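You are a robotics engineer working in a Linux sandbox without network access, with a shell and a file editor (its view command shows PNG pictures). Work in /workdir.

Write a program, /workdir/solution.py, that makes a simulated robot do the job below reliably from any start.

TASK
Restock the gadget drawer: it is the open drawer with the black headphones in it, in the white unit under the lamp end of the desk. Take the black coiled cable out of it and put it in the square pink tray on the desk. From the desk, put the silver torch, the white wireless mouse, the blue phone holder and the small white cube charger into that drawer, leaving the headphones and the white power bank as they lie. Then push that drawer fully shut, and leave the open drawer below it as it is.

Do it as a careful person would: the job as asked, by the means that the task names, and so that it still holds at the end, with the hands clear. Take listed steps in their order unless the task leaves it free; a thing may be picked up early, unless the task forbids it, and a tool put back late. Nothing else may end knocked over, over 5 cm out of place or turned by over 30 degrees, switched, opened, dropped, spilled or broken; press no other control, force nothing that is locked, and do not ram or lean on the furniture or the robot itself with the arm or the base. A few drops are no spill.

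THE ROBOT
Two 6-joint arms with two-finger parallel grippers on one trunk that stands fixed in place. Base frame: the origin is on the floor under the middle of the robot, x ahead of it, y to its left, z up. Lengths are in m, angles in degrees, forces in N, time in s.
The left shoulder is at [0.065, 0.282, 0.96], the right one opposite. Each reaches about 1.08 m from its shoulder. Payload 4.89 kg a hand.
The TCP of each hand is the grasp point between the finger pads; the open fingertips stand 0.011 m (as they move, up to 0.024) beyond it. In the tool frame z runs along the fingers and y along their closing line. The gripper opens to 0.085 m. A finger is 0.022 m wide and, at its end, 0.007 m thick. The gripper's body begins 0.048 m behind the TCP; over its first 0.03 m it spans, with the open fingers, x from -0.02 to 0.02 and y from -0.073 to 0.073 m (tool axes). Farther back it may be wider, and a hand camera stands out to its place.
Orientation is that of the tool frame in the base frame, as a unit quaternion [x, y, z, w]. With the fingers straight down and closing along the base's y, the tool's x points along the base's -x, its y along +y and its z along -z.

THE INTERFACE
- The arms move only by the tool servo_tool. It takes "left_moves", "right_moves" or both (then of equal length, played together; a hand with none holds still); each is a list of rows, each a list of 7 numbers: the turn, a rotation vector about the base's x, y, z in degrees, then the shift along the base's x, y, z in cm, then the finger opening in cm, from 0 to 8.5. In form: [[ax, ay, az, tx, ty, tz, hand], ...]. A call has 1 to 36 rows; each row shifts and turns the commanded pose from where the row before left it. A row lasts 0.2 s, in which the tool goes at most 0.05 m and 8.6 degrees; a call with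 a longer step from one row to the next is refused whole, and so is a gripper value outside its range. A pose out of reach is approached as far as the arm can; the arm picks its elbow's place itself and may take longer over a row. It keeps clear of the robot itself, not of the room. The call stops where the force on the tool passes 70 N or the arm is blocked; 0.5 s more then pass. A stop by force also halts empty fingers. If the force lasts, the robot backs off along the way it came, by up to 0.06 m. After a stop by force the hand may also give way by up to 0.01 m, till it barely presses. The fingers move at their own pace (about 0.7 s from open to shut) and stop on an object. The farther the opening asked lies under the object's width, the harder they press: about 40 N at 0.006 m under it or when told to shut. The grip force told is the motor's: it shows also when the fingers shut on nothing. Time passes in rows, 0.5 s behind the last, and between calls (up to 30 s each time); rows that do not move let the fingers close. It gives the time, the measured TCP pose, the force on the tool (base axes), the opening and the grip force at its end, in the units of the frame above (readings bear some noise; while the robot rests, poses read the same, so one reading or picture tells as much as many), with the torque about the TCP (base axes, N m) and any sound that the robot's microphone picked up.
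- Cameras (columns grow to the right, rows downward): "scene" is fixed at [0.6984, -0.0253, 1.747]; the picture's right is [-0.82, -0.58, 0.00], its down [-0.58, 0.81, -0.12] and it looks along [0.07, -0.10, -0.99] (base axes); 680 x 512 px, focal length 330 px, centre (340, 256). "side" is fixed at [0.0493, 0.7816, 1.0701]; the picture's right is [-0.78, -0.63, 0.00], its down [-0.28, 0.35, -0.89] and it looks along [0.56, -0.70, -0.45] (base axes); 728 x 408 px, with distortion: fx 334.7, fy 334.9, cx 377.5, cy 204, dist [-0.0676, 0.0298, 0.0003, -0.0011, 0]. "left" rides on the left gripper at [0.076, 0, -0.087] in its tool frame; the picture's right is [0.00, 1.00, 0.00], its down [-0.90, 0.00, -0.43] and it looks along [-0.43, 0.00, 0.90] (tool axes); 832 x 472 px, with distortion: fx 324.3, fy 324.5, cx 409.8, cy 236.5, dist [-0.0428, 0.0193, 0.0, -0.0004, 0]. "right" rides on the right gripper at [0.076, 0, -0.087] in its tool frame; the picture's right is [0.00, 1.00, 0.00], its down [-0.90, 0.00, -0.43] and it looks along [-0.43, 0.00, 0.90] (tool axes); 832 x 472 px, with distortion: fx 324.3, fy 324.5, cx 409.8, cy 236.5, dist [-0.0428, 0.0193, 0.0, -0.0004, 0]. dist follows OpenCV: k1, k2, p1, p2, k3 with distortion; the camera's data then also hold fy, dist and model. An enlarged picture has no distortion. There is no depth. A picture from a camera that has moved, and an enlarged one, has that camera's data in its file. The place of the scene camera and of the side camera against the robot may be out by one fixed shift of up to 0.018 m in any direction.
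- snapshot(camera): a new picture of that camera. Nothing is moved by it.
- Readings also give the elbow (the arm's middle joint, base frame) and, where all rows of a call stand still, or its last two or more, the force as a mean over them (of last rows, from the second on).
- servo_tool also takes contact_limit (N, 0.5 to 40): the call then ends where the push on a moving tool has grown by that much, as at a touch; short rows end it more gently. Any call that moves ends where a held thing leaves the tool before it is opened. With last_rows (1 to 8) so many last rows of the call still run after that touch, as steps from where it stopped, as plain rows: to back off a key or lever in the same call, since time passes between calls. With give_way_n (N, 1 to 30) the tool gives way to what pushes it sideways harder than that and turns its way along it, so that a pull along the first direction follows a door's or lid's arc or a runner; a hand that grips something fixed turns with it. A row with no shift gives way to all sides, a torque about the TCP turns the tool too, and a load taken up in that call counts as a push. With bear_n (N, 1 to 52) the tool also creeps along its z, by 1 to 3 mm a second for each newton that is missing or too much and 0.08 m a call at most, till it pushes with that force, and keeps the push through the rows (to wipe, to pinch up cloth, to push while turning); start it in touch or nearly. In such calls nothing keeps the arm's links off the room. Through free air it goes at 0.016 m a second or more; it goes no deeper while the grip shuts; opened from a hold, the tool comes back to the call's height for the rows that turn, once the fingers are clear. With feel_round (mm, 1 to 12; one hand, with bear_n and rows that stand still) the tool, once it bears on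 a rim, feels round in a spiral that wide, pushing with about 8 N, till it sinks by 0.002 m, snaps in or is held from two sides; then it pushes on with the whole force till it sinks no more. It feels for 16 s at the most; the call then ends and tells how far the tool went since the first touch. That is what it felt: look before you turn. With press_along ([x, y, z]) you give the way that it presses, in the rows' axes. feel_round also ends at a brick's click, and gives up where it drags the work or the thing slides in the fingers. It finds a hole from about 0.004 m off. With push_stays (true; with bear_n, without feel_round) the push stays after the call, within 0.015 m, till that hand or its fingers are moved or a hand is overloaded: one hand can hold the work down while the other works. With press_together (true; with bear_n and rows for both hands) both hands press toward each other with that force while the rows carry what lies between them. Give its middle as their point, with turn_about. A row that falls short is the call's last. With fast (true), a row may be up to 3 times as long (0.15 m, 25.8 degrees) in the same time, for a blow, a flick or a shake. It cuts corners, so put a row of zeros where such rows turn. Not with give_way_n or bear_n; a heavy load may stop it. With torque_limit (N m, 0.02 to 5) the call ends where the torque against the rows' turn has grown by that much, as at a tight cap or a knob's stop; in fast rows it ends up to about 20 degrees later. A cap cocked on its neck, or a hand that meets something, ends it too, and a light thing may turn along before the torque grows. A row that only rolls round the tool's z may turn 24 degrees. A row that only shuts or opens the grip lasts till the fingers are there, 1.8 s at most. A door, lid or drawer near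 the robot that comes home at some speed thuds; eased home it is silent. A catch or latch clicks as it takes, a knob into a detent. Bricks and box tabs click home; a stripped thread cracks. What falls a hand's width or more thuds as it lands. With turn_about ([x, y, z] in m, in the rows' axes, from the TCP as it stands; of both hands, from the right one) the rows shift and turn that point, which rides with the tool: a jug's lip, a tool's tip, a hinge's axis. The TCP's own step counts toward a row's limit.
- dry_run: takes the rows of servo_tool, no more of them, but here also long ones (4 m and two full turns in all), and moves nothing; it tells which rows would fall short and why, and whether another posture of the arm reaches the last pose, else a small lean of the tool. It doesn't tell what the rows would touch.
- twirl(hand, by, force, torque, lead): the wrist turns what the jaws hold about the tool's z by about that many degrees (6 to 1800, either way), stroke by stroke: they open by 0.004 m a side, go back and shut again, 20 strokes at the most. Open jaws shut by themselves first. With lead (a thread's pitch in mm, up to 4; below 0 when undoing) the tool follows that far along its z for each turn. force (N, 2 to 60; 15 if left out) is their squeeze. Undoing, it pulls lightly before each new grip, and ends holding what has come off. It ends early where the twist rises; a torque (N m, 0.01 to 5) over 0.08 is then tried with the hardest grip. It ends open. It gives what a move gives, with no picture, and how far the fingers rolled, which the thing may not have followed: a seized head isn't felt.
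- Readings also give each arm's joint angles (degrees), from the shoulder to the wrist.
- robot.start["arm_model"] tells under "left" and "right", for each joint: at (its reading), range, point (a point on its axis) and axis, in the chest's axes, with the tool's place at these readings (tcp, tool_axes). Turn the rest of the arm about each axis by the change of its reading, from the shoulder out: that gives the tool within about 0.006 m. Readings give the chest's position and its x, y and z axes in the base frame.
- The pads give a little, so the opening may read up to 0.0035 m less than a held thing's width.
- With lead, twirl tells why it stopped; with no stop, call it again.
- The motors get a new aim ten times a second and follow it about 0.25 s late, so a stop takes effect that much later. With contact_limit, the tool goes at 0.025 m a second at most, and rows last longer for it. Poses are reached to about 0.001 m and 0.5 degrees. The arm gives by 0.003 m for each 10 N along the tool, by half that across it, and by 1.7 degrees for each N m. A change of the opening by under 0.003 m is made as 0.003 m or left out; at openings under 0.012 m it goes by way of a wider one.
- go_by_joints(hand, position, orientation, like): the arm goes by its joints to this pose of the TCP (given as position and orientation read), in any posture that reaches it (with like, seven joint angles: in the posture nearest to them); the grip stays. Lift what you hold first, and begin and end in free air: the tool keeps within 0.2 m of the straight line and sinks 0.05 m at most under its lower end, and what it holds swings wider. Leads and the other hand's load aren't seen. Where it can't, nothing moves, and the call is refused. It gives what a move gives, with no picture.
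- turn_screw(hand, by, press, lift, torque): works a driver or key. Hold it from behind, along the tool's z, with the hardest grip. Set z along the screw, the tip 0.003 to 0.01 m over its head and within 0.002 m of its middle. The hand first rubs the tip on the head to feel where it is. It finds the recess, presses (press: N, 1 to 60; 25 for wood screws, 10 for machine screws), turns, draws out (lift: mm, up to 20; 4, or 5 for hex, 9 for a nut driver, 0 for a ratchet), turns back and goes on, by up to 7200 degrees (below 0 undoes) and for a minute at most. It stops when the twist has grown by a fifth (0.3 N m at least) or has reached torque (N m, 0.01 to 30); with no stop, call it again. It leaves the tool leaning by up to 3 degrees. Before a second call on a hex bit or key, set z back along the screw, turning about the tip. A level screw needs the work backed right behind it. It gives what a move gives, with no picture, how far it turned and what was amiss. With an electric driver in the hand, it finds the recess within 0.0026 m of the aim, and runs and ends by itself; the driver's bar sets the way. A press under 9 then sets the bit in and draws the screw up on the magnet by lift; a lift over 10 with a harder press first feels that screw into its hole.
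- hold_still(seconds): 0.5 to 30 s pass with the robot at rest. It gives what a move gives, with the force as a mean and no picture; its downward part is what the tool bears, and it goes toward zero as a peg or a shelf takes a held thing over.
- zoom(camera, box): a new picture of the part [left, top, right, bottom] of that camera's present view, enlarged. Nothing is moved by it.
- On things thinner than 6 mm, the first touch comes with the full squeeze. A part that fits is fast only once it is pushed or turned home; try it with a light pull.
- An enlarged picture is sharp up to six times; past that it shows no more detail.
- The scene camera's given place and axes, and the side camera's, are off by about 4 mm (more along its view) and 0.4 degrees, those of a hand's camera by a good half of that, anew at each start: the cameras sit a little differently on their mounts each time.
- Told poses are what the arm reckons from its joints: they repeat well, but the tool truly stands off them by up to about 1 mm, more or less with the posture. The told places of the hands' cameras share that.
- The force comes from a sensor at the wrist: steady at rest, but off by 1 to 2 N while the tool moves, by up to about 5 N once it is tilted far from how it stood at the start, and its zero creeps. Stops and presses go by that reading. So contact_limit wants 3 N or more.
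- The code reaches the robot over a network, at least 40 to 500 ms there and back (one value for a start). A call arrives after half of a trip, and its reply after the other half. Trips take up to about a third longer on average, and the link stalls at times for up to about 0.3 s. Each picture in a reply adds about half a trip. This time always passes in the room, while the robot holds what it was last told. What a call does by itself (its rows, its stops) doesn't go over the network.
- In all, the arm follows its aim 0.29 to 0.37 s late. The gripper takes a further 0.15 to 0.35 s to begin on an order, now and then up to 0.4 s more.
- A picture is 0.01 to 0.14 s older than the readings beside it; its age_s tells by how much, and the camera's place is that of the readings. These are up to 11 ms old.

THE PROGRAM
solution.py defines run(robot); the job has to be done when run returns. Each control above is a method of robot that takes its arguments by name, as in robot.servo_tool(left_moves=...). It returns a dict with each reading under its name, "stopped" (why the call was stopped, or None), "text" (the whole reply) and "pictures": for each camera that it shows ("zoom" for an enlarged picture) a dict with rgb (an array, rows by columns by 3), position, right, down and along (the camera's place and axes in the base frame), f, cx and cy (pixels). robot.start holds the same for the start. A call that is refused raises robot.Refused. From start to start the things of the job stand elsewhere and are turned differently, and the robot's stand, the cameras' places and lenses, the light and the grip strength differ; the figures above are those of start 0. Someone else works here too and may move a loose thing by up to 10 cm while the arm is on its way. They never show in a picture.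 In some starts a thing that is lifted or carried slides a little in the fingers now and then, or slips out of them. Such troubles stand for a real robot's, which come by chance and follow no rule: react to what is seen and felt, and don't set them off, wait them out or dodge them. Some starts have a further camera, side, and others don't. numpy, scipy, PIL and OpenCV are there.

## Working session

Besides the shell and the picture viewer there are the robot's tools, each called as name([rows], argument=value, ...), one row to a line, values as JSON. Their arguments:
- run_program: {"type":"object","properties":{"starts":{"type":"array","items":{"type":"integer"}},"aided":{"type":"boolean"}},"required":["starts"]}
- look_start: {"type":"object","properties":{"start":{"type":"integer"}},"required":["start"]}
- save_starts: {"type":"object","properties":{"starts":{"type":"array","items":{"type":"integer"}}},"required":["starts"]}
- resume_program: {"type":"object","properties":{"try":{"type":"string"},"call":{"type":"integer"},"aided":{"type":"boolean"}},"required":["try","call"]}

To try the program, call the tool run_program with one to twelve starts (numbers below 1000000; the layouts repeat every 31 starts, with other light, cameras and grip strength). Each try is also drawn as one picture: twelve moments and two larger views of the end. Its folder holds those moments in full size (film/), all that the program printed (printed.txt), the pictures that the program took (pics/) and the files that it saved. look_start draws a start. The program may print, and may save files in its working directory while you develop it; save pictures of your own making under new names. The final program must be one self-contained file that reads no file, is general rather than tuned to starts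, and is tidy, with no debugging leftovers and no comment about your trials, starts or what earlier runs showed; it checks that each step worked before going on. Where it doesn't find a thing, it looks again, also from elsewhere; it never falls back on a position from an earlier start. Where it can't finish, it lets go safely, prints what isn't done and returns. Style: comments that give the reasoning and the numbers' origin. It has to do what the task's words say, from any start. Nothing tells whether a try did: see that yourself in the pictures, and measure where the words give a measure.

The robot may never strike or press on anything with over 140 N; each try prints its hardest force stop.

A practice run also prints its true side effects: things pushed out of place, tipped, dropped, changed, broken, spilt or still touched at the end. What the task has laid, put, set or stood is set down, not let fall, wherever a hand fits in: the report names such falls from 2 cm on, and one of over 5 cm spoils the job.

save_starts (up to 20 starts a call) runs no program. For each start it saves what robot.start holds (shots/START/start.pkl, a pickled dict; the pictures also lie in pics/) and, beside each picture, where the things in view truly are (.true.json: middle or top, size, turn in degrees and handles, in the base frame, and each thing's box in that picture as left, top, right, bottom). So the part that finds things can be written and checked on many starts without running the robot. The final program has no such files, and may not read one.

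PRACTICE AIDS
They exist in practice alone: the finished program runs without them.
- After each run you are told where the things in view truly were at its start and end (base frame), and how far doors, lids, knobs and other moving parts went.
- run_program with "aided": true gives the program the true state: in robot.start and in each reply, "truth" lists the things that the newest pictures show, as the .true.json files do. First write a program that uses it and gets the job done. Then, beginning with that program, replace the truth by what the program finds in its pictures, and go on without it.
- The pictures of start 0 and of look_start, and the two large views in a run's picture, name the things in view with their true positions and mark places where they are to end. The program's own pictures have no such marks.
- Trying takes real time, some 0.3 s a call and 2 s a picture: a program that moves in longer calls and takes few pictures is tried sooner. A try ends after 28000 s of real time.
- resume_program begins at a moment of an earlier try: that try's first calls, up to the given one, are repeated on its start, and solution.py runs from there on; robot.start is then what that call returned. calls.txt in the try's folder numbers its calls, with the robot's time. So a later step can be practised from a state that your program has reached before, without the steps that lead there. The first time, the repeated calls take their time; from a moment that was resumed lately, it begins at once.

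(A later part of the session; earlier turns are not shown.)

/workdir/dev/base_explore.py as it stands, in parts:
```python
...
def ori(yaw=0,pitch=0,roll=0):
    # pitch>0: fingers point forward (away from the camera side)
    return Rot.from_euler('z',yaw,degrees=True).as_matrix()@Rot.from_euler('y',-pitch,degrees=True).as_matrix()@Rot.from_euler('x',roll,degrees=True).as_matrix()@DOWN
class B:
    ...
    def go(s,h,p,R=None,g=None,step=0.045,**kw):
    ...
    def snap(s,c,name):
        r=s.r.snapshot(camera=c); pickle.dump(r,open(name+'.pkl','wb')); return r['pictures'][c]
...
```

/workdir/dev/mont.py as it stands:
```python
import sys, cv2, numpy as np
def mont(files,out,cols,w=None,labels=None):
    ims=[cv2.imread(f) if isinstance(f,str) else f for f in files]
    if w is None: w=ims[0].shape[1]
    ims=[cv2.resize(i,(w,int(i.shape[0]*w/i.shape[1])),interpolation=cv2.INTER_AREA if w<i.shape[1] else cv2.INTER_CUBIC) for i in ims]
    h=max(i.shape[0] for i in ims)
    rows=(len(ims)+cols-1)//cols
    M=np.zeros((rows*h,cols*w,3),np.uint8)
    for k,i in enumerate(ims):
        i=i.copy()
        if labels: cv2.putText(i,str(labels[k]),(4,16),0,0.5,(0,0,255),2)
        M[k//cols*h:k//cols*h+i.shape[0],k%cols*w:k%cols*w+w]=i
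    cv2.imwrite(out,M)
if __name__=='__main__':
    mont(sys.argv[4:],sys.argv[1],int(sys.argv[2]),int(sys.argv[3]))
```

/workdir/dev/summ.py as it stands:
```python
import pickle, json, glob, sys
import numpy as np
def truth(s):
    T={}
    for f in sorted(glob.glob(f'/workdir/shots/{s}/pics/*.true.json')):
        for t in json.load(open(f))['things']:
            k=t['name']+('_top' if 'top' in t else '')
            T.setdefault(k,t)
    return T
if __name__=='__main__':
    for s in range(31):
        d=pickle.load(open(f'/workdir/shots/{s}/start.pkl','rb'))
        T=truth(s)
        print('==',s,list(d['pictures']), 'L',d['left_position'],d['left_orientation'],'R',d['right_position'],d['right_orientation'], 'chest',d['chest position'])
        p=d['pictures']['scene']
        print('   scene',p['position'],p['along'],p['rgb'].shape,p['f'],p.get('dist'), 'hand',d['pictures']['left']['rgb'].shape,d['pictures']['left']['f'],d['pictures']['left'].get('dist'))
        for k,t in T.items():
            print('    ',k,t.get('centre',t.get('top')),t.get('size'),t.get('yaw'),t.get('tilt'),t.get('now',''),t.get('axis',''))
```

View /workdir/v/a.png

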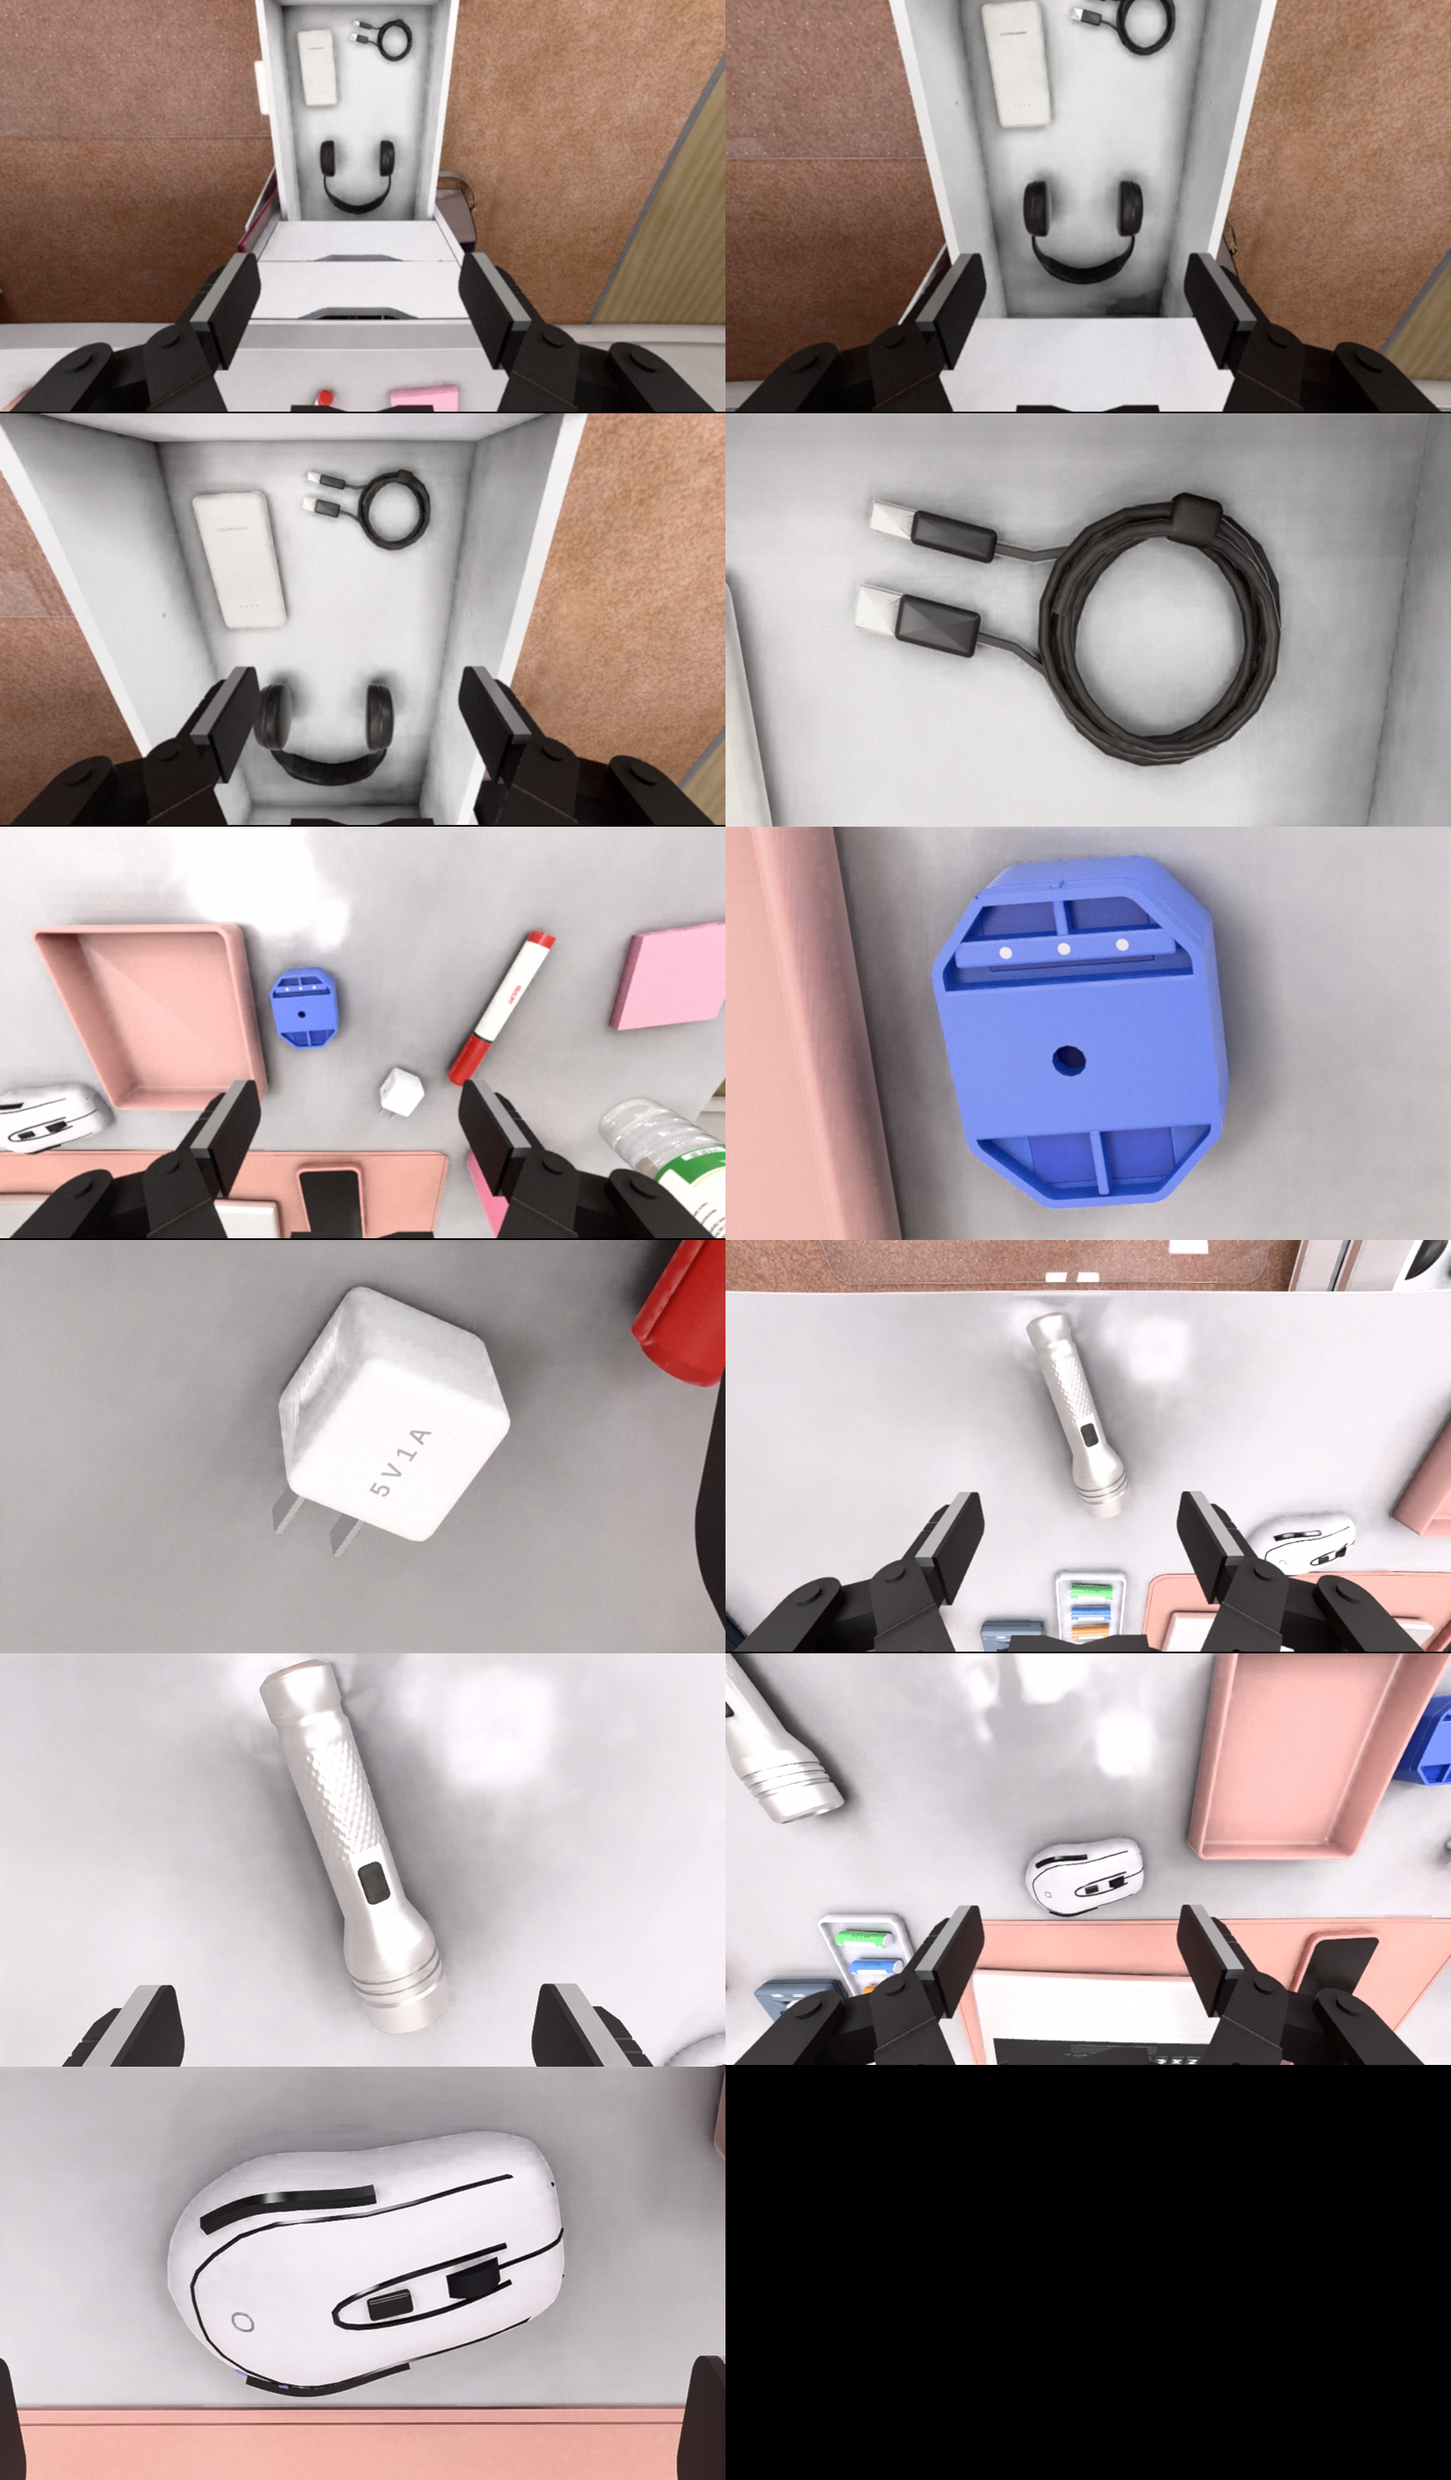

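```bash
cd /workdir && cat > dev/u.py <<'E'
import numpy as np, cv2, json, pickle, sys
sys.path.insert(0,'/workdir/dev')
from summ import truth
from mont import mont
def load(path):
    c=json.load(open(path.replace('.png','.json')))
    for k in ('position','right','down','along'): c[k]=np.array(c[k])
    c['rgb']=cv2.imread(path)[...,::-1].copy()
    return c
def proj(c,P):
    d=np.asarray(P,float)-c['position']; z=d@c['along']; x=d@c['right']/z; y=d@c['down']/z
    k=c.get('dist',[0]*5); r2=x*x+y*y; m=1+k[0]*r2+k[1]*r2*r2
    xx=x*m+2*k[2]*x*y+k[3]*(r2+2*x*x); yy=y*m+k[2]*(r2+2*y*y)+2*k[3]*x*y
    return np.stack([c['cx']+c['f']*xx, c['cy']+c.get('fy',c['f'])*yy],-1)
def ray(c,uv):
    K=np.array([[c['f'],0,c['cx']],[0,c.get('fy',c['f']),c['cy']],[0,0,1.]])
    n=cv2.undistortPoints(np.array(uv,float).reshape(-1,1,2),K,np.array(c.get('dist',[0]*5),float)).reshape(-1,2)
    return n[:,:1]*c['right']+n[:,1:]*c['down']+c['along']
def onz(c,uv,z):
    r=ray(c,uv); return c['position']+r*((z-c['position'][2])/r[:,2:])
def tri(obs):
    A=np.zeros((3,3)); b=np.zeros(3)
    for c,uv,*o in obs:
        r=ray(c,uv)[0]; r/=np.linalg.norm(r); M=np.eye(3)-np.outer(r,r); p=c['position']-(np.array(o[0]) if o else 0)
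        A+=M; b+=M@p
    return np.linalg.solve(A,b)
def ortho(c,z,x0,x1,y0,y1,res=0.001,grid=0.05):
    X,Y=np.meshgrid(np.arange(x0,x1,res),np.arange(y0,y1,res),indexing='ij')
    uv=proj(c,np.stack([X,Y,np.full_like(X,z)],-1)).astype(np.float32)
    im=cv2.remap(c['rgb'][...,::-1].copy(),uv[...,0],uv[...,1],cv2.INTER_CUBIC)
    if grid:
        for x in np.arange(np.ceil(x0/grid)*grid,x1,grid):
            i=int(round((x-x0)/res)); im[i:i+1,::3]=(255,0,0); cv2.putText(im,f'{x:.2f}',(0,i-2),0,0.35,(0,0,255),1)
        for y in np.arange(np.ceil(y0/grid)*grid,y1,grid):
            j=int(round((y-y0)/res)); im[::3,j:j+1]=(255,0,0); cv2.putText(im,f'{y:.2f}',(j+1,10),0,0.35,(0,0,255),1)
    return im
def off(s):
    dr=truth(s)['left unit middle drawer']['centre']; return np.array([dr[0]-0.608,dr[1]-0.25,0])
E
python3 - <<'E'
import sys; sys.path.insert(0,'dev')
from u import *
P='runs/003_start0/pics/'
a=load(P+'002_left.png'); b=load(P+'004_left.png'); c=load(P+'007_left.png'); r=load(P+'000_right.png')
ims=[ortho(c,0.287,0.3,0.85,0.05,0.45),ortho(b,0.40,0.3,0.85,0.05,0.45),ortho(c,0.40,0.3,0.85,0.05,0.45),ortho(r,0.40,0.3,0.85,0.05,0.45)]
cv2.imwrite('v/a.png',np.hstack(ims))
E
cat runs/003_start0/pics/004_left.json; ls runs/003_start0/film
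```

```text
{"position": [0.4742, 0.2508, 0.686], "right": [0.0008, 1.0, -0.0003], "down": [0.9033, -0.0007, 0.4288], "along": [0.4288, -0.0005, -0.9033], "f": 324.3, "cx": 409.8, "cy": 236.5, "fy": 324.5, "dist": [-0.0428, 0.0193, 0.0, -0.0004, 0], "model": "radial", "age_s": 0.039}00_0s.png
01_0s.png
02_5s.png
03_5s.png
04_5s.png
05_10s.png
06_10s.png
07_17s.png
08_17s.png
09_17s.png
10_19s.png
11_19s.png
```

View /workdir/v/a.png

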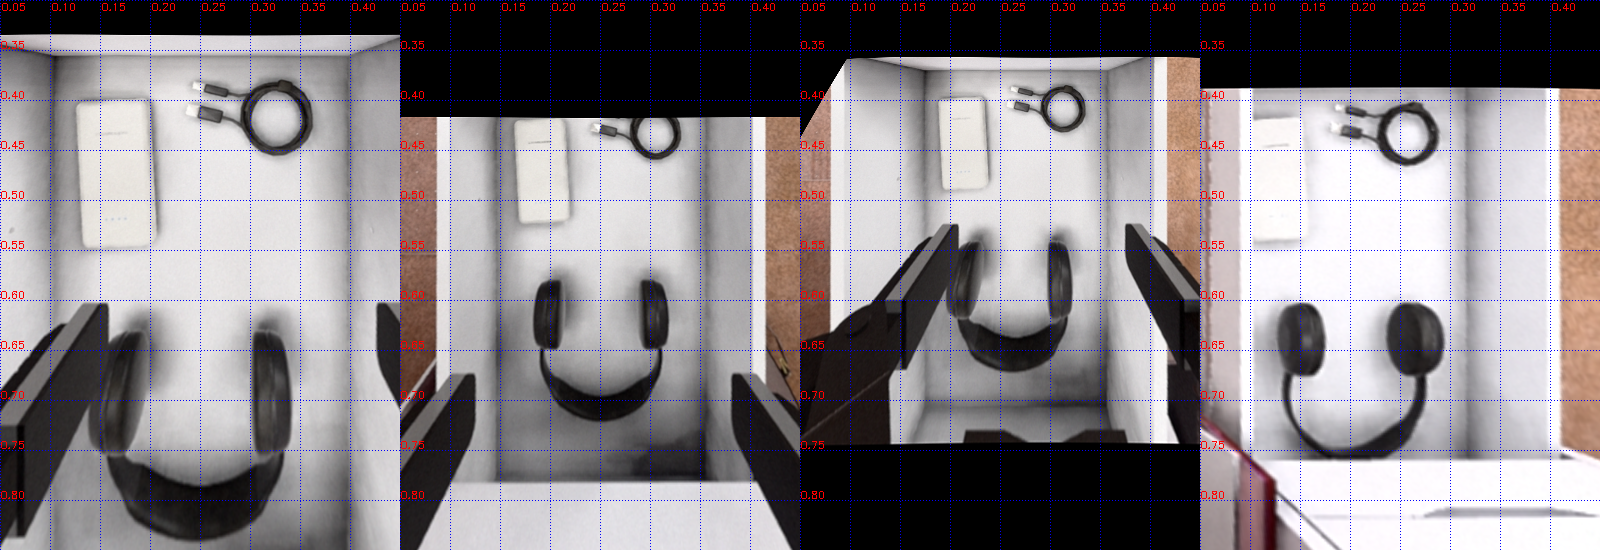

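View /workdir/runs/003_start0/film.png

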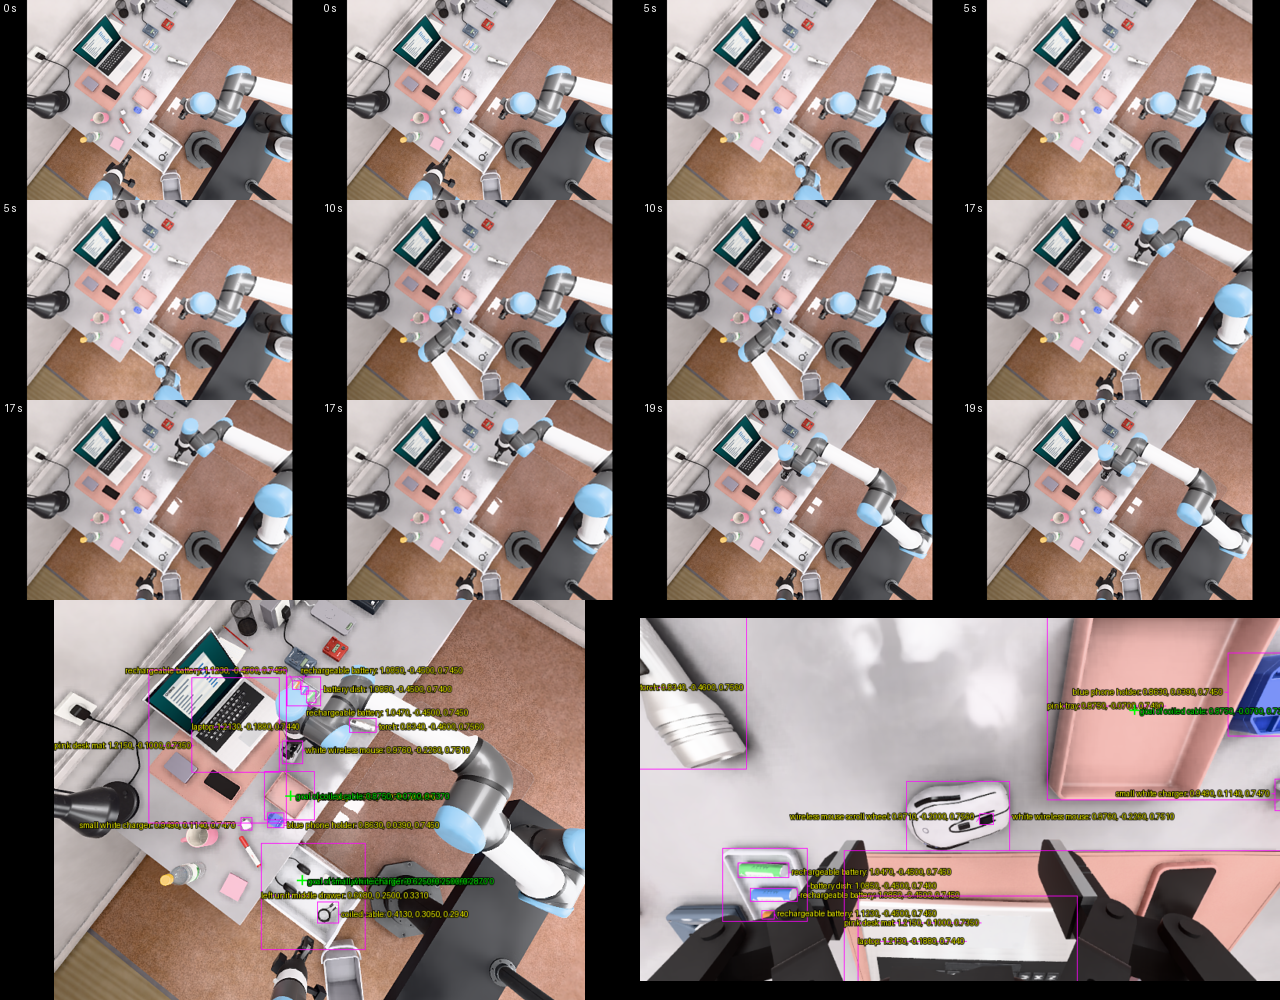

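```bash
cd /workdir && python3 - <<'E'
import sys; sys.path.insert(0,'dev')
from u import *
mont([f'shots/{s}/pics/000_right.png' for s in range(6,31)][:24],'v/a.png',4,480,labels=list(range(6,31)))
mont([f'shots/{s}/pics/000_side.png' for s in (1,2,3,4,5,6,7,8,9)],'v/b.png',3,600,labels=list(range(1,10)))
for s in range(10):
    c=load(f'shots/{s}/pics/000_side.png'); print(s,c['position'],c['along'],c['f'],off(s))
E
```

```text
0 [0.0493 0.7816 1.0701] [ 0.5587 -0.6961 -0.4509] 334.7 [0. 0. 0.]
1 [0.2584 0.8999 0.9079] [ 0.2412 -0.9102 -0.3366] 287.4 [ 0.   -0.05  0.  ]
2 [ 0.2914 -1.0318  1.0604] [ 0.3147  0.9135 -0.2579] 524.2 [-0.1  0.   0. ]
3 [-0.0913  1.1721  1.1632] [ 0.4822 -0.7693 -0.4192] 389.0 [-0.05  0.05  0.  ]
4 [0.0614 0.7828 1.0702] [ 0.5674 -0.6872 -0.4537] 331.4 [0. 0. 0.]
5 [0.1484 0.8752 0.8848] [ 0.3568 -0.8745 -0.3286] 287.0 [-0.05 -0.05  0.  ]
6 [-0.0579  0.8368  0.9591] [ 0.6625 -0.6629 -0.3488] 332.2 [-0.05  0.05  0.  ]
7 [0.0903 0.8761 0.8834] [ 0.4825 -0.828  -0.2858] 254.1 [0. 0. 0.]
8 [0.0895 0.8818 0.9151] [ 0.5001 -0.7869 -0.3614] 277.3 [-0.05  0.    0.  ]
9 [0.0745 0.791  0.9367] [ 0.5552 -0.7721 -0.3092] 359.7 [ 0.   -0.05  0.  ]
```

View /workdir/v/a.png

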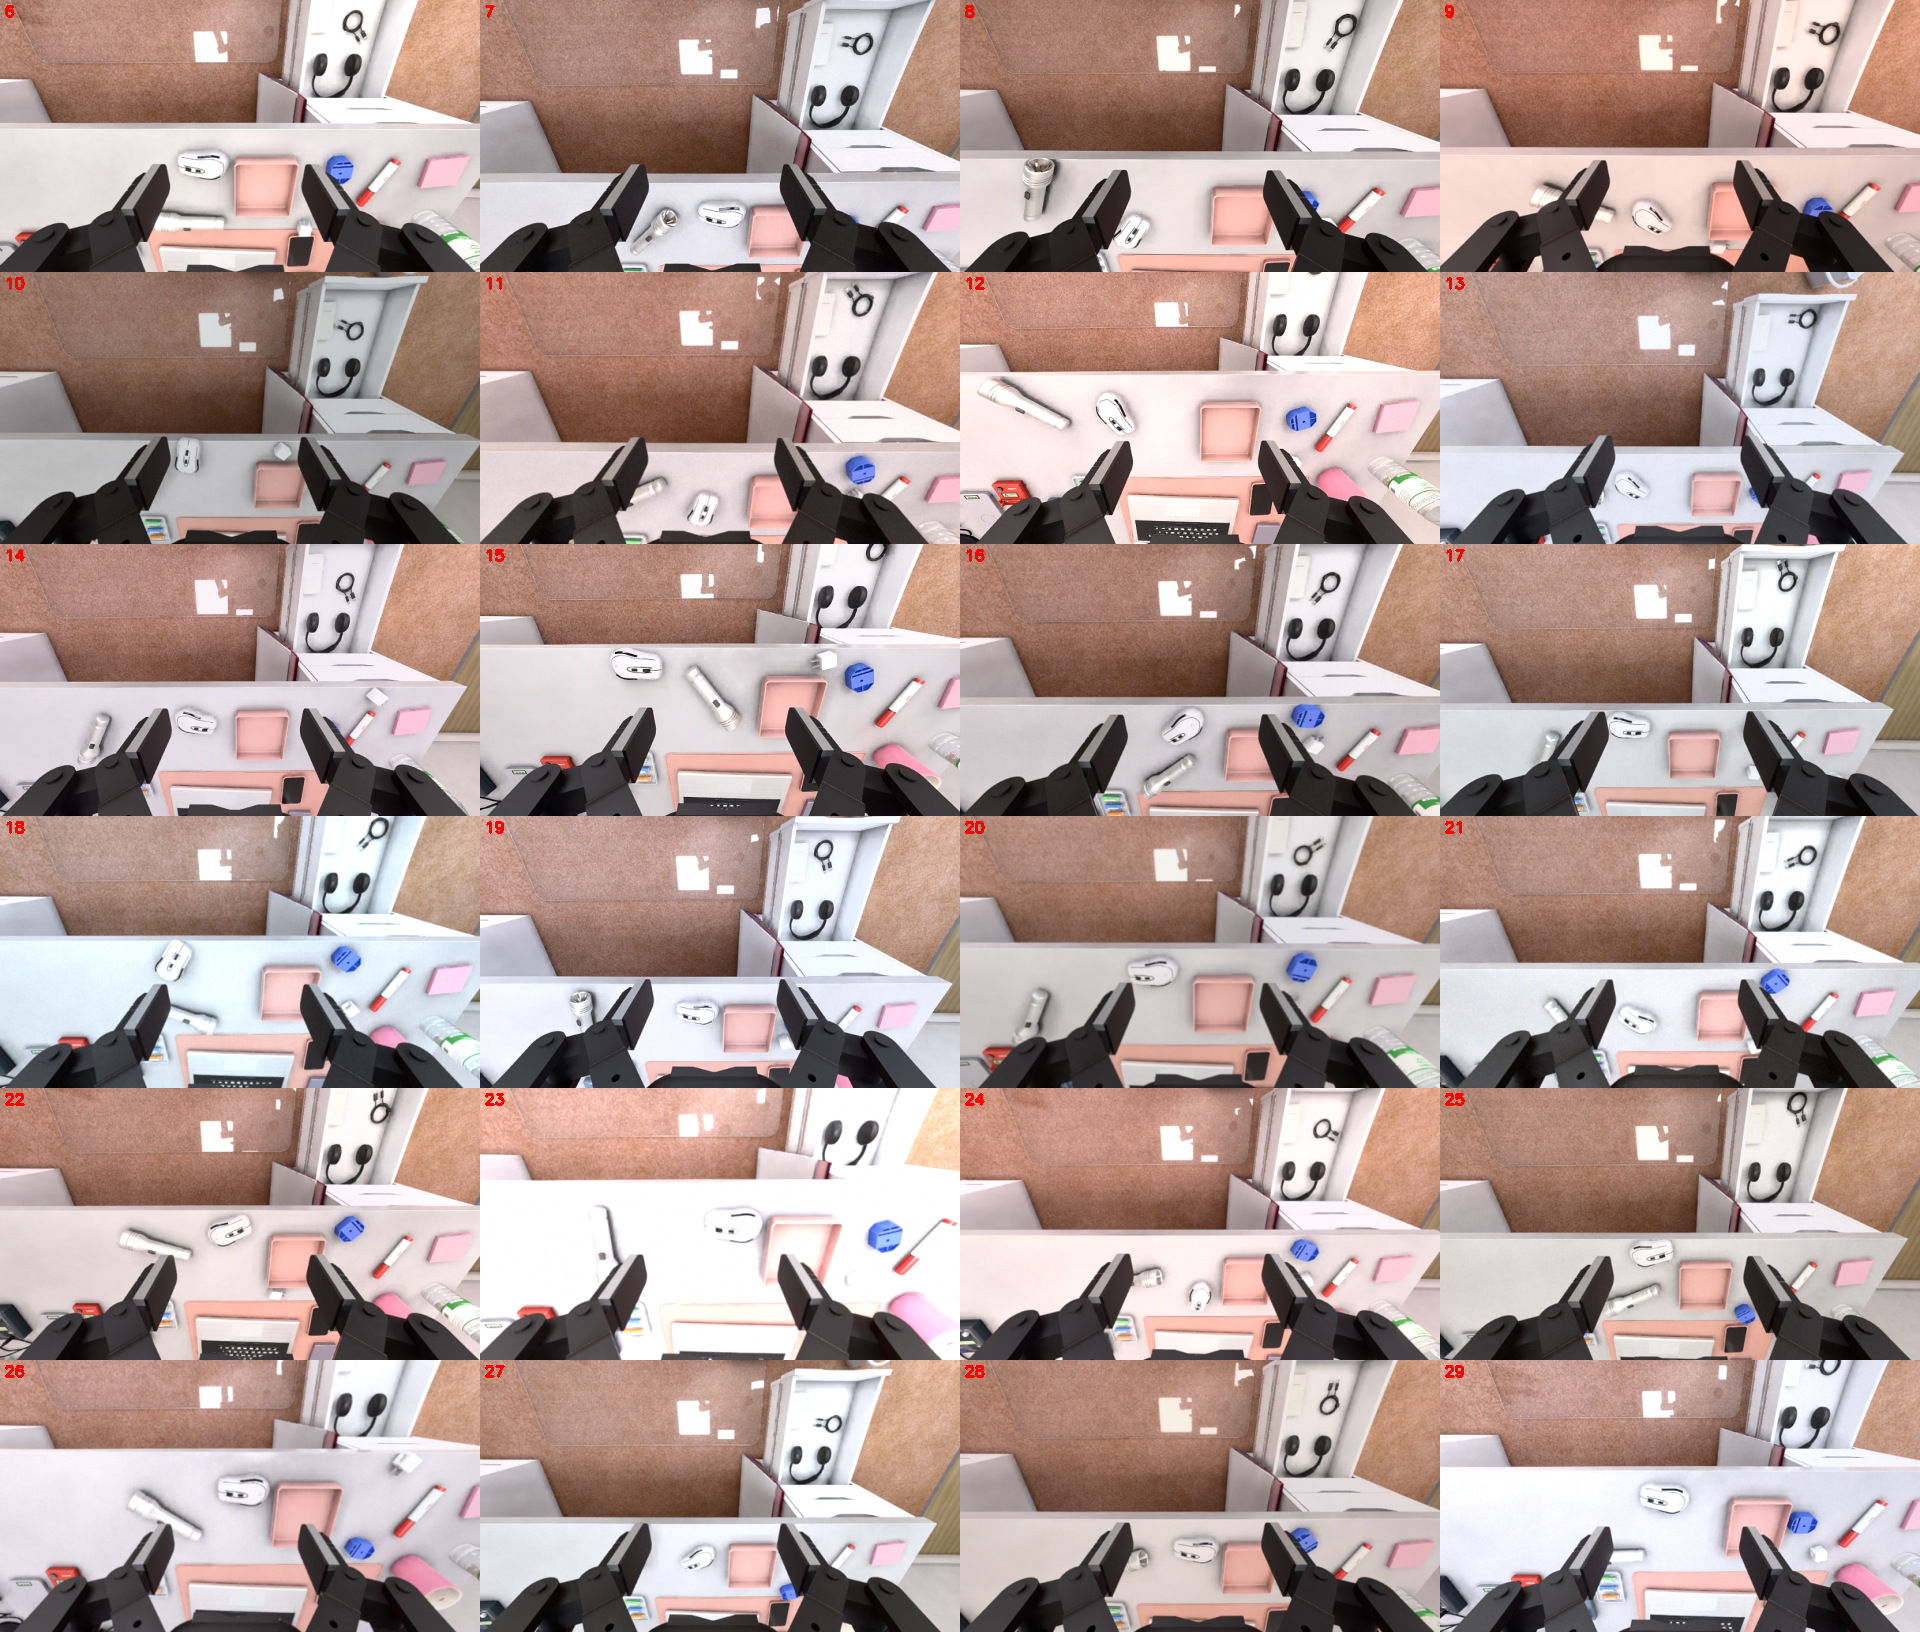

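View /workdir/v/b.png

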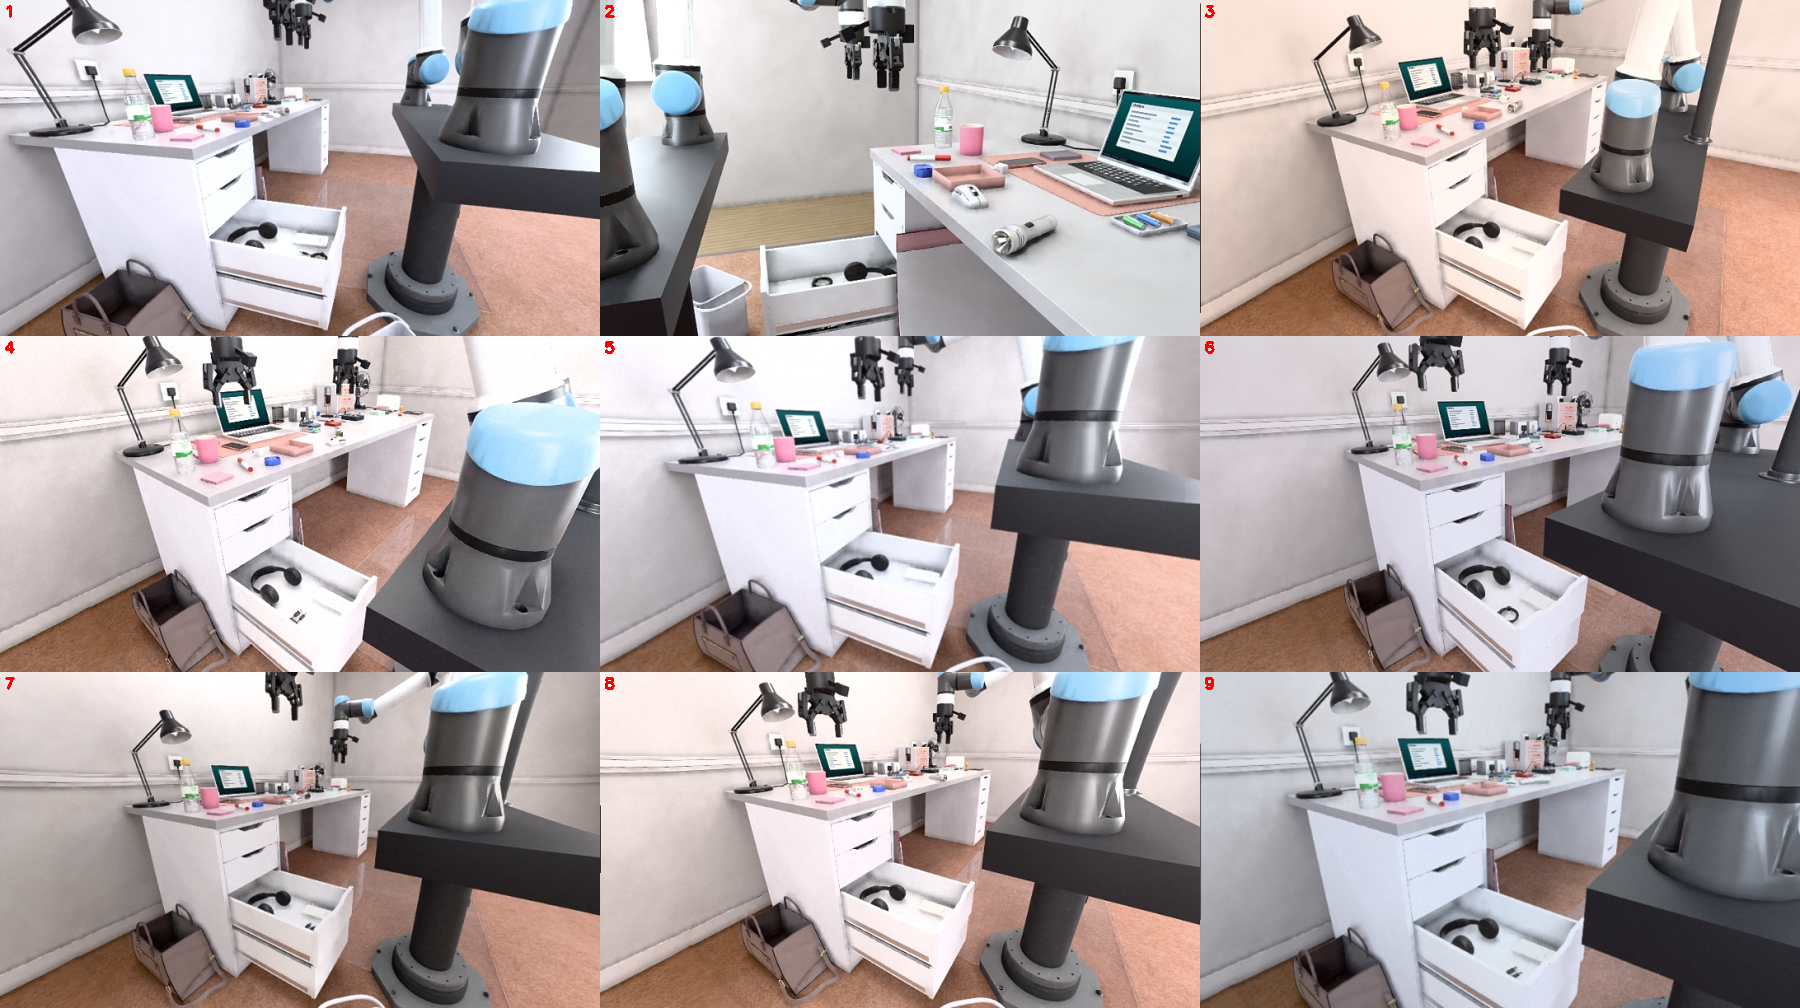

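```bash
cd /workdir && cat dev/base_explore.py > solution.py; cat >> solution.py <<'E'
def run(robot):
    b=B(robot)
    tr=robot.start['truth']; tr=tr['things'] if isinstance(tr,dict) else tr
    T={t['name']:t for t in tr if 'centre' in t}
    dr=T['left unit middle drawer']['centre']; o=np.array([dr[0]-0.608,dr[1]-0.25,0])
    def zoom(cam,c,name,rad):
        u,v=proj(c,T[name]['centre']); 
        r=robot.zoom(camera=cam,box=[int(max(0,u-rad*1.3)),int(max(0,v-rad)),int(min(832,u+rad*1.3)),int(min(472,v+rad))])
    b.go('right',o+[0.80,-0.30,0.98],ori(0))
    c=b.snap('right','a')
    robot.zoom(camera='right',box=[200,130,620,330])
    zoom('right',c,'torch',70)
    b.go('right',o+[0.78,-0.30,0.90],ori(0,20))
    c=b.snap('right','b')
    b.go('right',o+[0.80,0.0,0.90],ori(0,20))
    c=b.snap('right','c')
    zoom('right',c,'small white charger',45)
    # the right camera looks at the left hand
    b.go('right',[0.55,-0.1,1.0],ori(0,0))
    b.go('left',[0.55,0.3,0.95],ori(0))
    b.go('right',[0.55,-0.1,1.0],ori(90,60))
    b.snap('right','d')
    robot.zoom(camera='right',box=[200,50,620,300])
    b.go('left',[0.55,0.3,0.95],ori(90))
    robot.zoom(camera='right',box=[200,50,620,300])
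    for g in (6,3.5,0):
        b.st=robot.servo_tool(left_moves=[[0,0,0,0,0,0,g]])
        print(g,b.st['left_gripper_width'],b.st['left_gripper_force'],b.st['clock'])
        robot.zoom(camera='right',box=[200,50,620,300])
        robot.snapshot(camera='left')
E
```

```text
(no output)
```

run_program(starts=[23], aided=true)

```text
start 23: the program ran to its end; ended at 22 s after 25 calls; force stops 0; side effects: none; picture: runs/004_start23/film.png
truly, at the start (base frame, m): coiled cable middle [0.417, 0.358, 0.294], turned 62.0 degrees; pink tray top [0.825, -0.02, 0.737], turned -90.0 degrees; torch middle [0.811, -0.404, 0.756], turned -5.0 degrees; inside of the left unit middle drawer top [0.575, 0.3, 0.287], turned -90.0 degrees; white wireless mouse middle [0.765, -0.15, 0.751], turned -90.0 degrees; blue phone holder middle [0.791, 0.148, 0.745], turned 16.0 degrees; small white charger middle [0.908, 0.131, 0.747], turned -158.0 degrees; left unit middle drawer middle [0.558, 0.3, 0.331], slid to 0.41 (shut 0.0, open 0.42); wireless mouse scroll wheel middle [0.765, -0.177, 0.756], turned to 0.0 degrees (shut 0.0, open 360.0); pink tray middle [0.825, -0.02, 0.749], turned -90.0 degrees; sticky notes middle [0.79, 0.38, 0.739], turned -82.0 degrees; lid middle [0.94, 0.41, 0.944], turned -90.0 degrees; marker pen middle [0.82, 0.24, 0.743], turned -20.0 degrees; rechargeable battery middle [0.997, -0.4, 0.745], turned -94.0 degrees; water bottle middle [0.94, 0.41, 0.84], turned -90.0 degrees
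truly, at the end (base frame, m): coiled cable middle [0.417, 0.358, 0.294], turned 62.0 degrees; pink tray top [0.825, -0.02, 0.737], turned -90.0 degrees; torch middle [0.811, -0.404, 0.756], turned -5.0 degrees; inside of the left unit middle drawer top [0.575, 0.3, 0.287], turned -90.0 degrees; white wireless mouse middle [0.765, -0.15, 0.751], turned -90.0 degrees; blue phone holder middle [0.791, 0.148, 0.745], turned 16.0 degrees; small white charger middle [0.908, 0.131, 0.747], turned -158.0 degrees; left unit middle drawer middle [0.558, 0.3, 0.331], slid to 0.41 (shut 0.0, open 0.42); sticky notes middle [0.79, 0.38, 0.739], turned -82.0 degrees; marker pen middle [0.82, 0.24, 0.743], turned -20.0 degrees; pink tray middle [0.825, -0.02, 0.749], turned -90.0 degrees; lid middle [0.94, 0.41, 0.944], turned -90.0 degrees; water bottle middle [0.94, 0.41, 0.84], turned -90.0 degrees
truly, parts that move: left unit middle drawer slides from 0 (shut) to 420 (open) mm: 410 at the start, 410 to 410 on the way, 410 at the end; wireless mouse scroll wheel turns from 0 (shut) to 360 (open) degrees: 0 at the start, 0 to 0 on the way, 0 at the end
right go [ 0.75 -0.25  0.98] -> [0.75, -0.2504, 0.9806] None clock 1.3 [] real 0.91 q [2.9, 31.1, 0.0, 73.9, 105.0, 89.9, 2.9]
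right go [ 0.73 -0.25  0.9 ] -> [0.7301, -0.2498, 0.9] None clock 2.9 [] real 0.94 q [3.5, 27.5, 0.0, 101.0, 148.4, 91.3, 3.3]
right go [0.75 0.05 0.9 ] -> [0.7502, 0.049, 0.8995] None clock 5.9 [] real 2.02 q [27.6, 45.6, 0.0, 68.6, 131.8, 99.2, 26.2]
right go [ 0.55 -0.1   1.  ] -> [0.5497, -0.0995, 1.0003] None clock 8.8 [] real 1.78 q [19.9, 13.5, 0.0, 96.0, 109.7, 89.9, 19.9]
left go [0.55 0.3  0.95] -> [0.5497, 0.2998, 0.95] None clock 10.5 [] real 1.05 q [-1.6, 6.0, 0.0, 113.1, 119.0, 90.0, -1.6]
right go [ 0.55 -0.1   1.  ] -> [0.5515, -0.1007, 1.0006] None clock 13.9 [] real 2.27 q [-2.9, 11.1, 0.0, 118.0, 123.9, 29.8, -95.8]
left go [0.55 0.3  0.95] -> [0.5495, 0.2999, 0.9499] None clock 17.2 [] real 1.98 q [-1.7, 6.0, 0.0, 113.1, 118.9, 89.9, 88.5]
6 0.0604 0.0 18.8
3.5 0.0353 0.1 20.2
0 0.0 28.3 21.9
```

```bash
cd /workdir/runs/004_start23/pics; ls *.png | tr '\n' ' '; python3 ../../../dev/mont.py /workdir/v/a.png 3 660 $(ls *.png | grep -v '^000')
```

```text
000_left.png 000_right.png 000_scene.png 000_side.png 002_right.png 003_zoom.png 004_zoom.png 006_right.png 009_right.png 010_zoom.png 015_right.png 016_zoom.png 018_zoom.png 020_zoom.png 021_left.png 024_zoom.png 025_left.png 027_zoom.png 028_left.png 
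```

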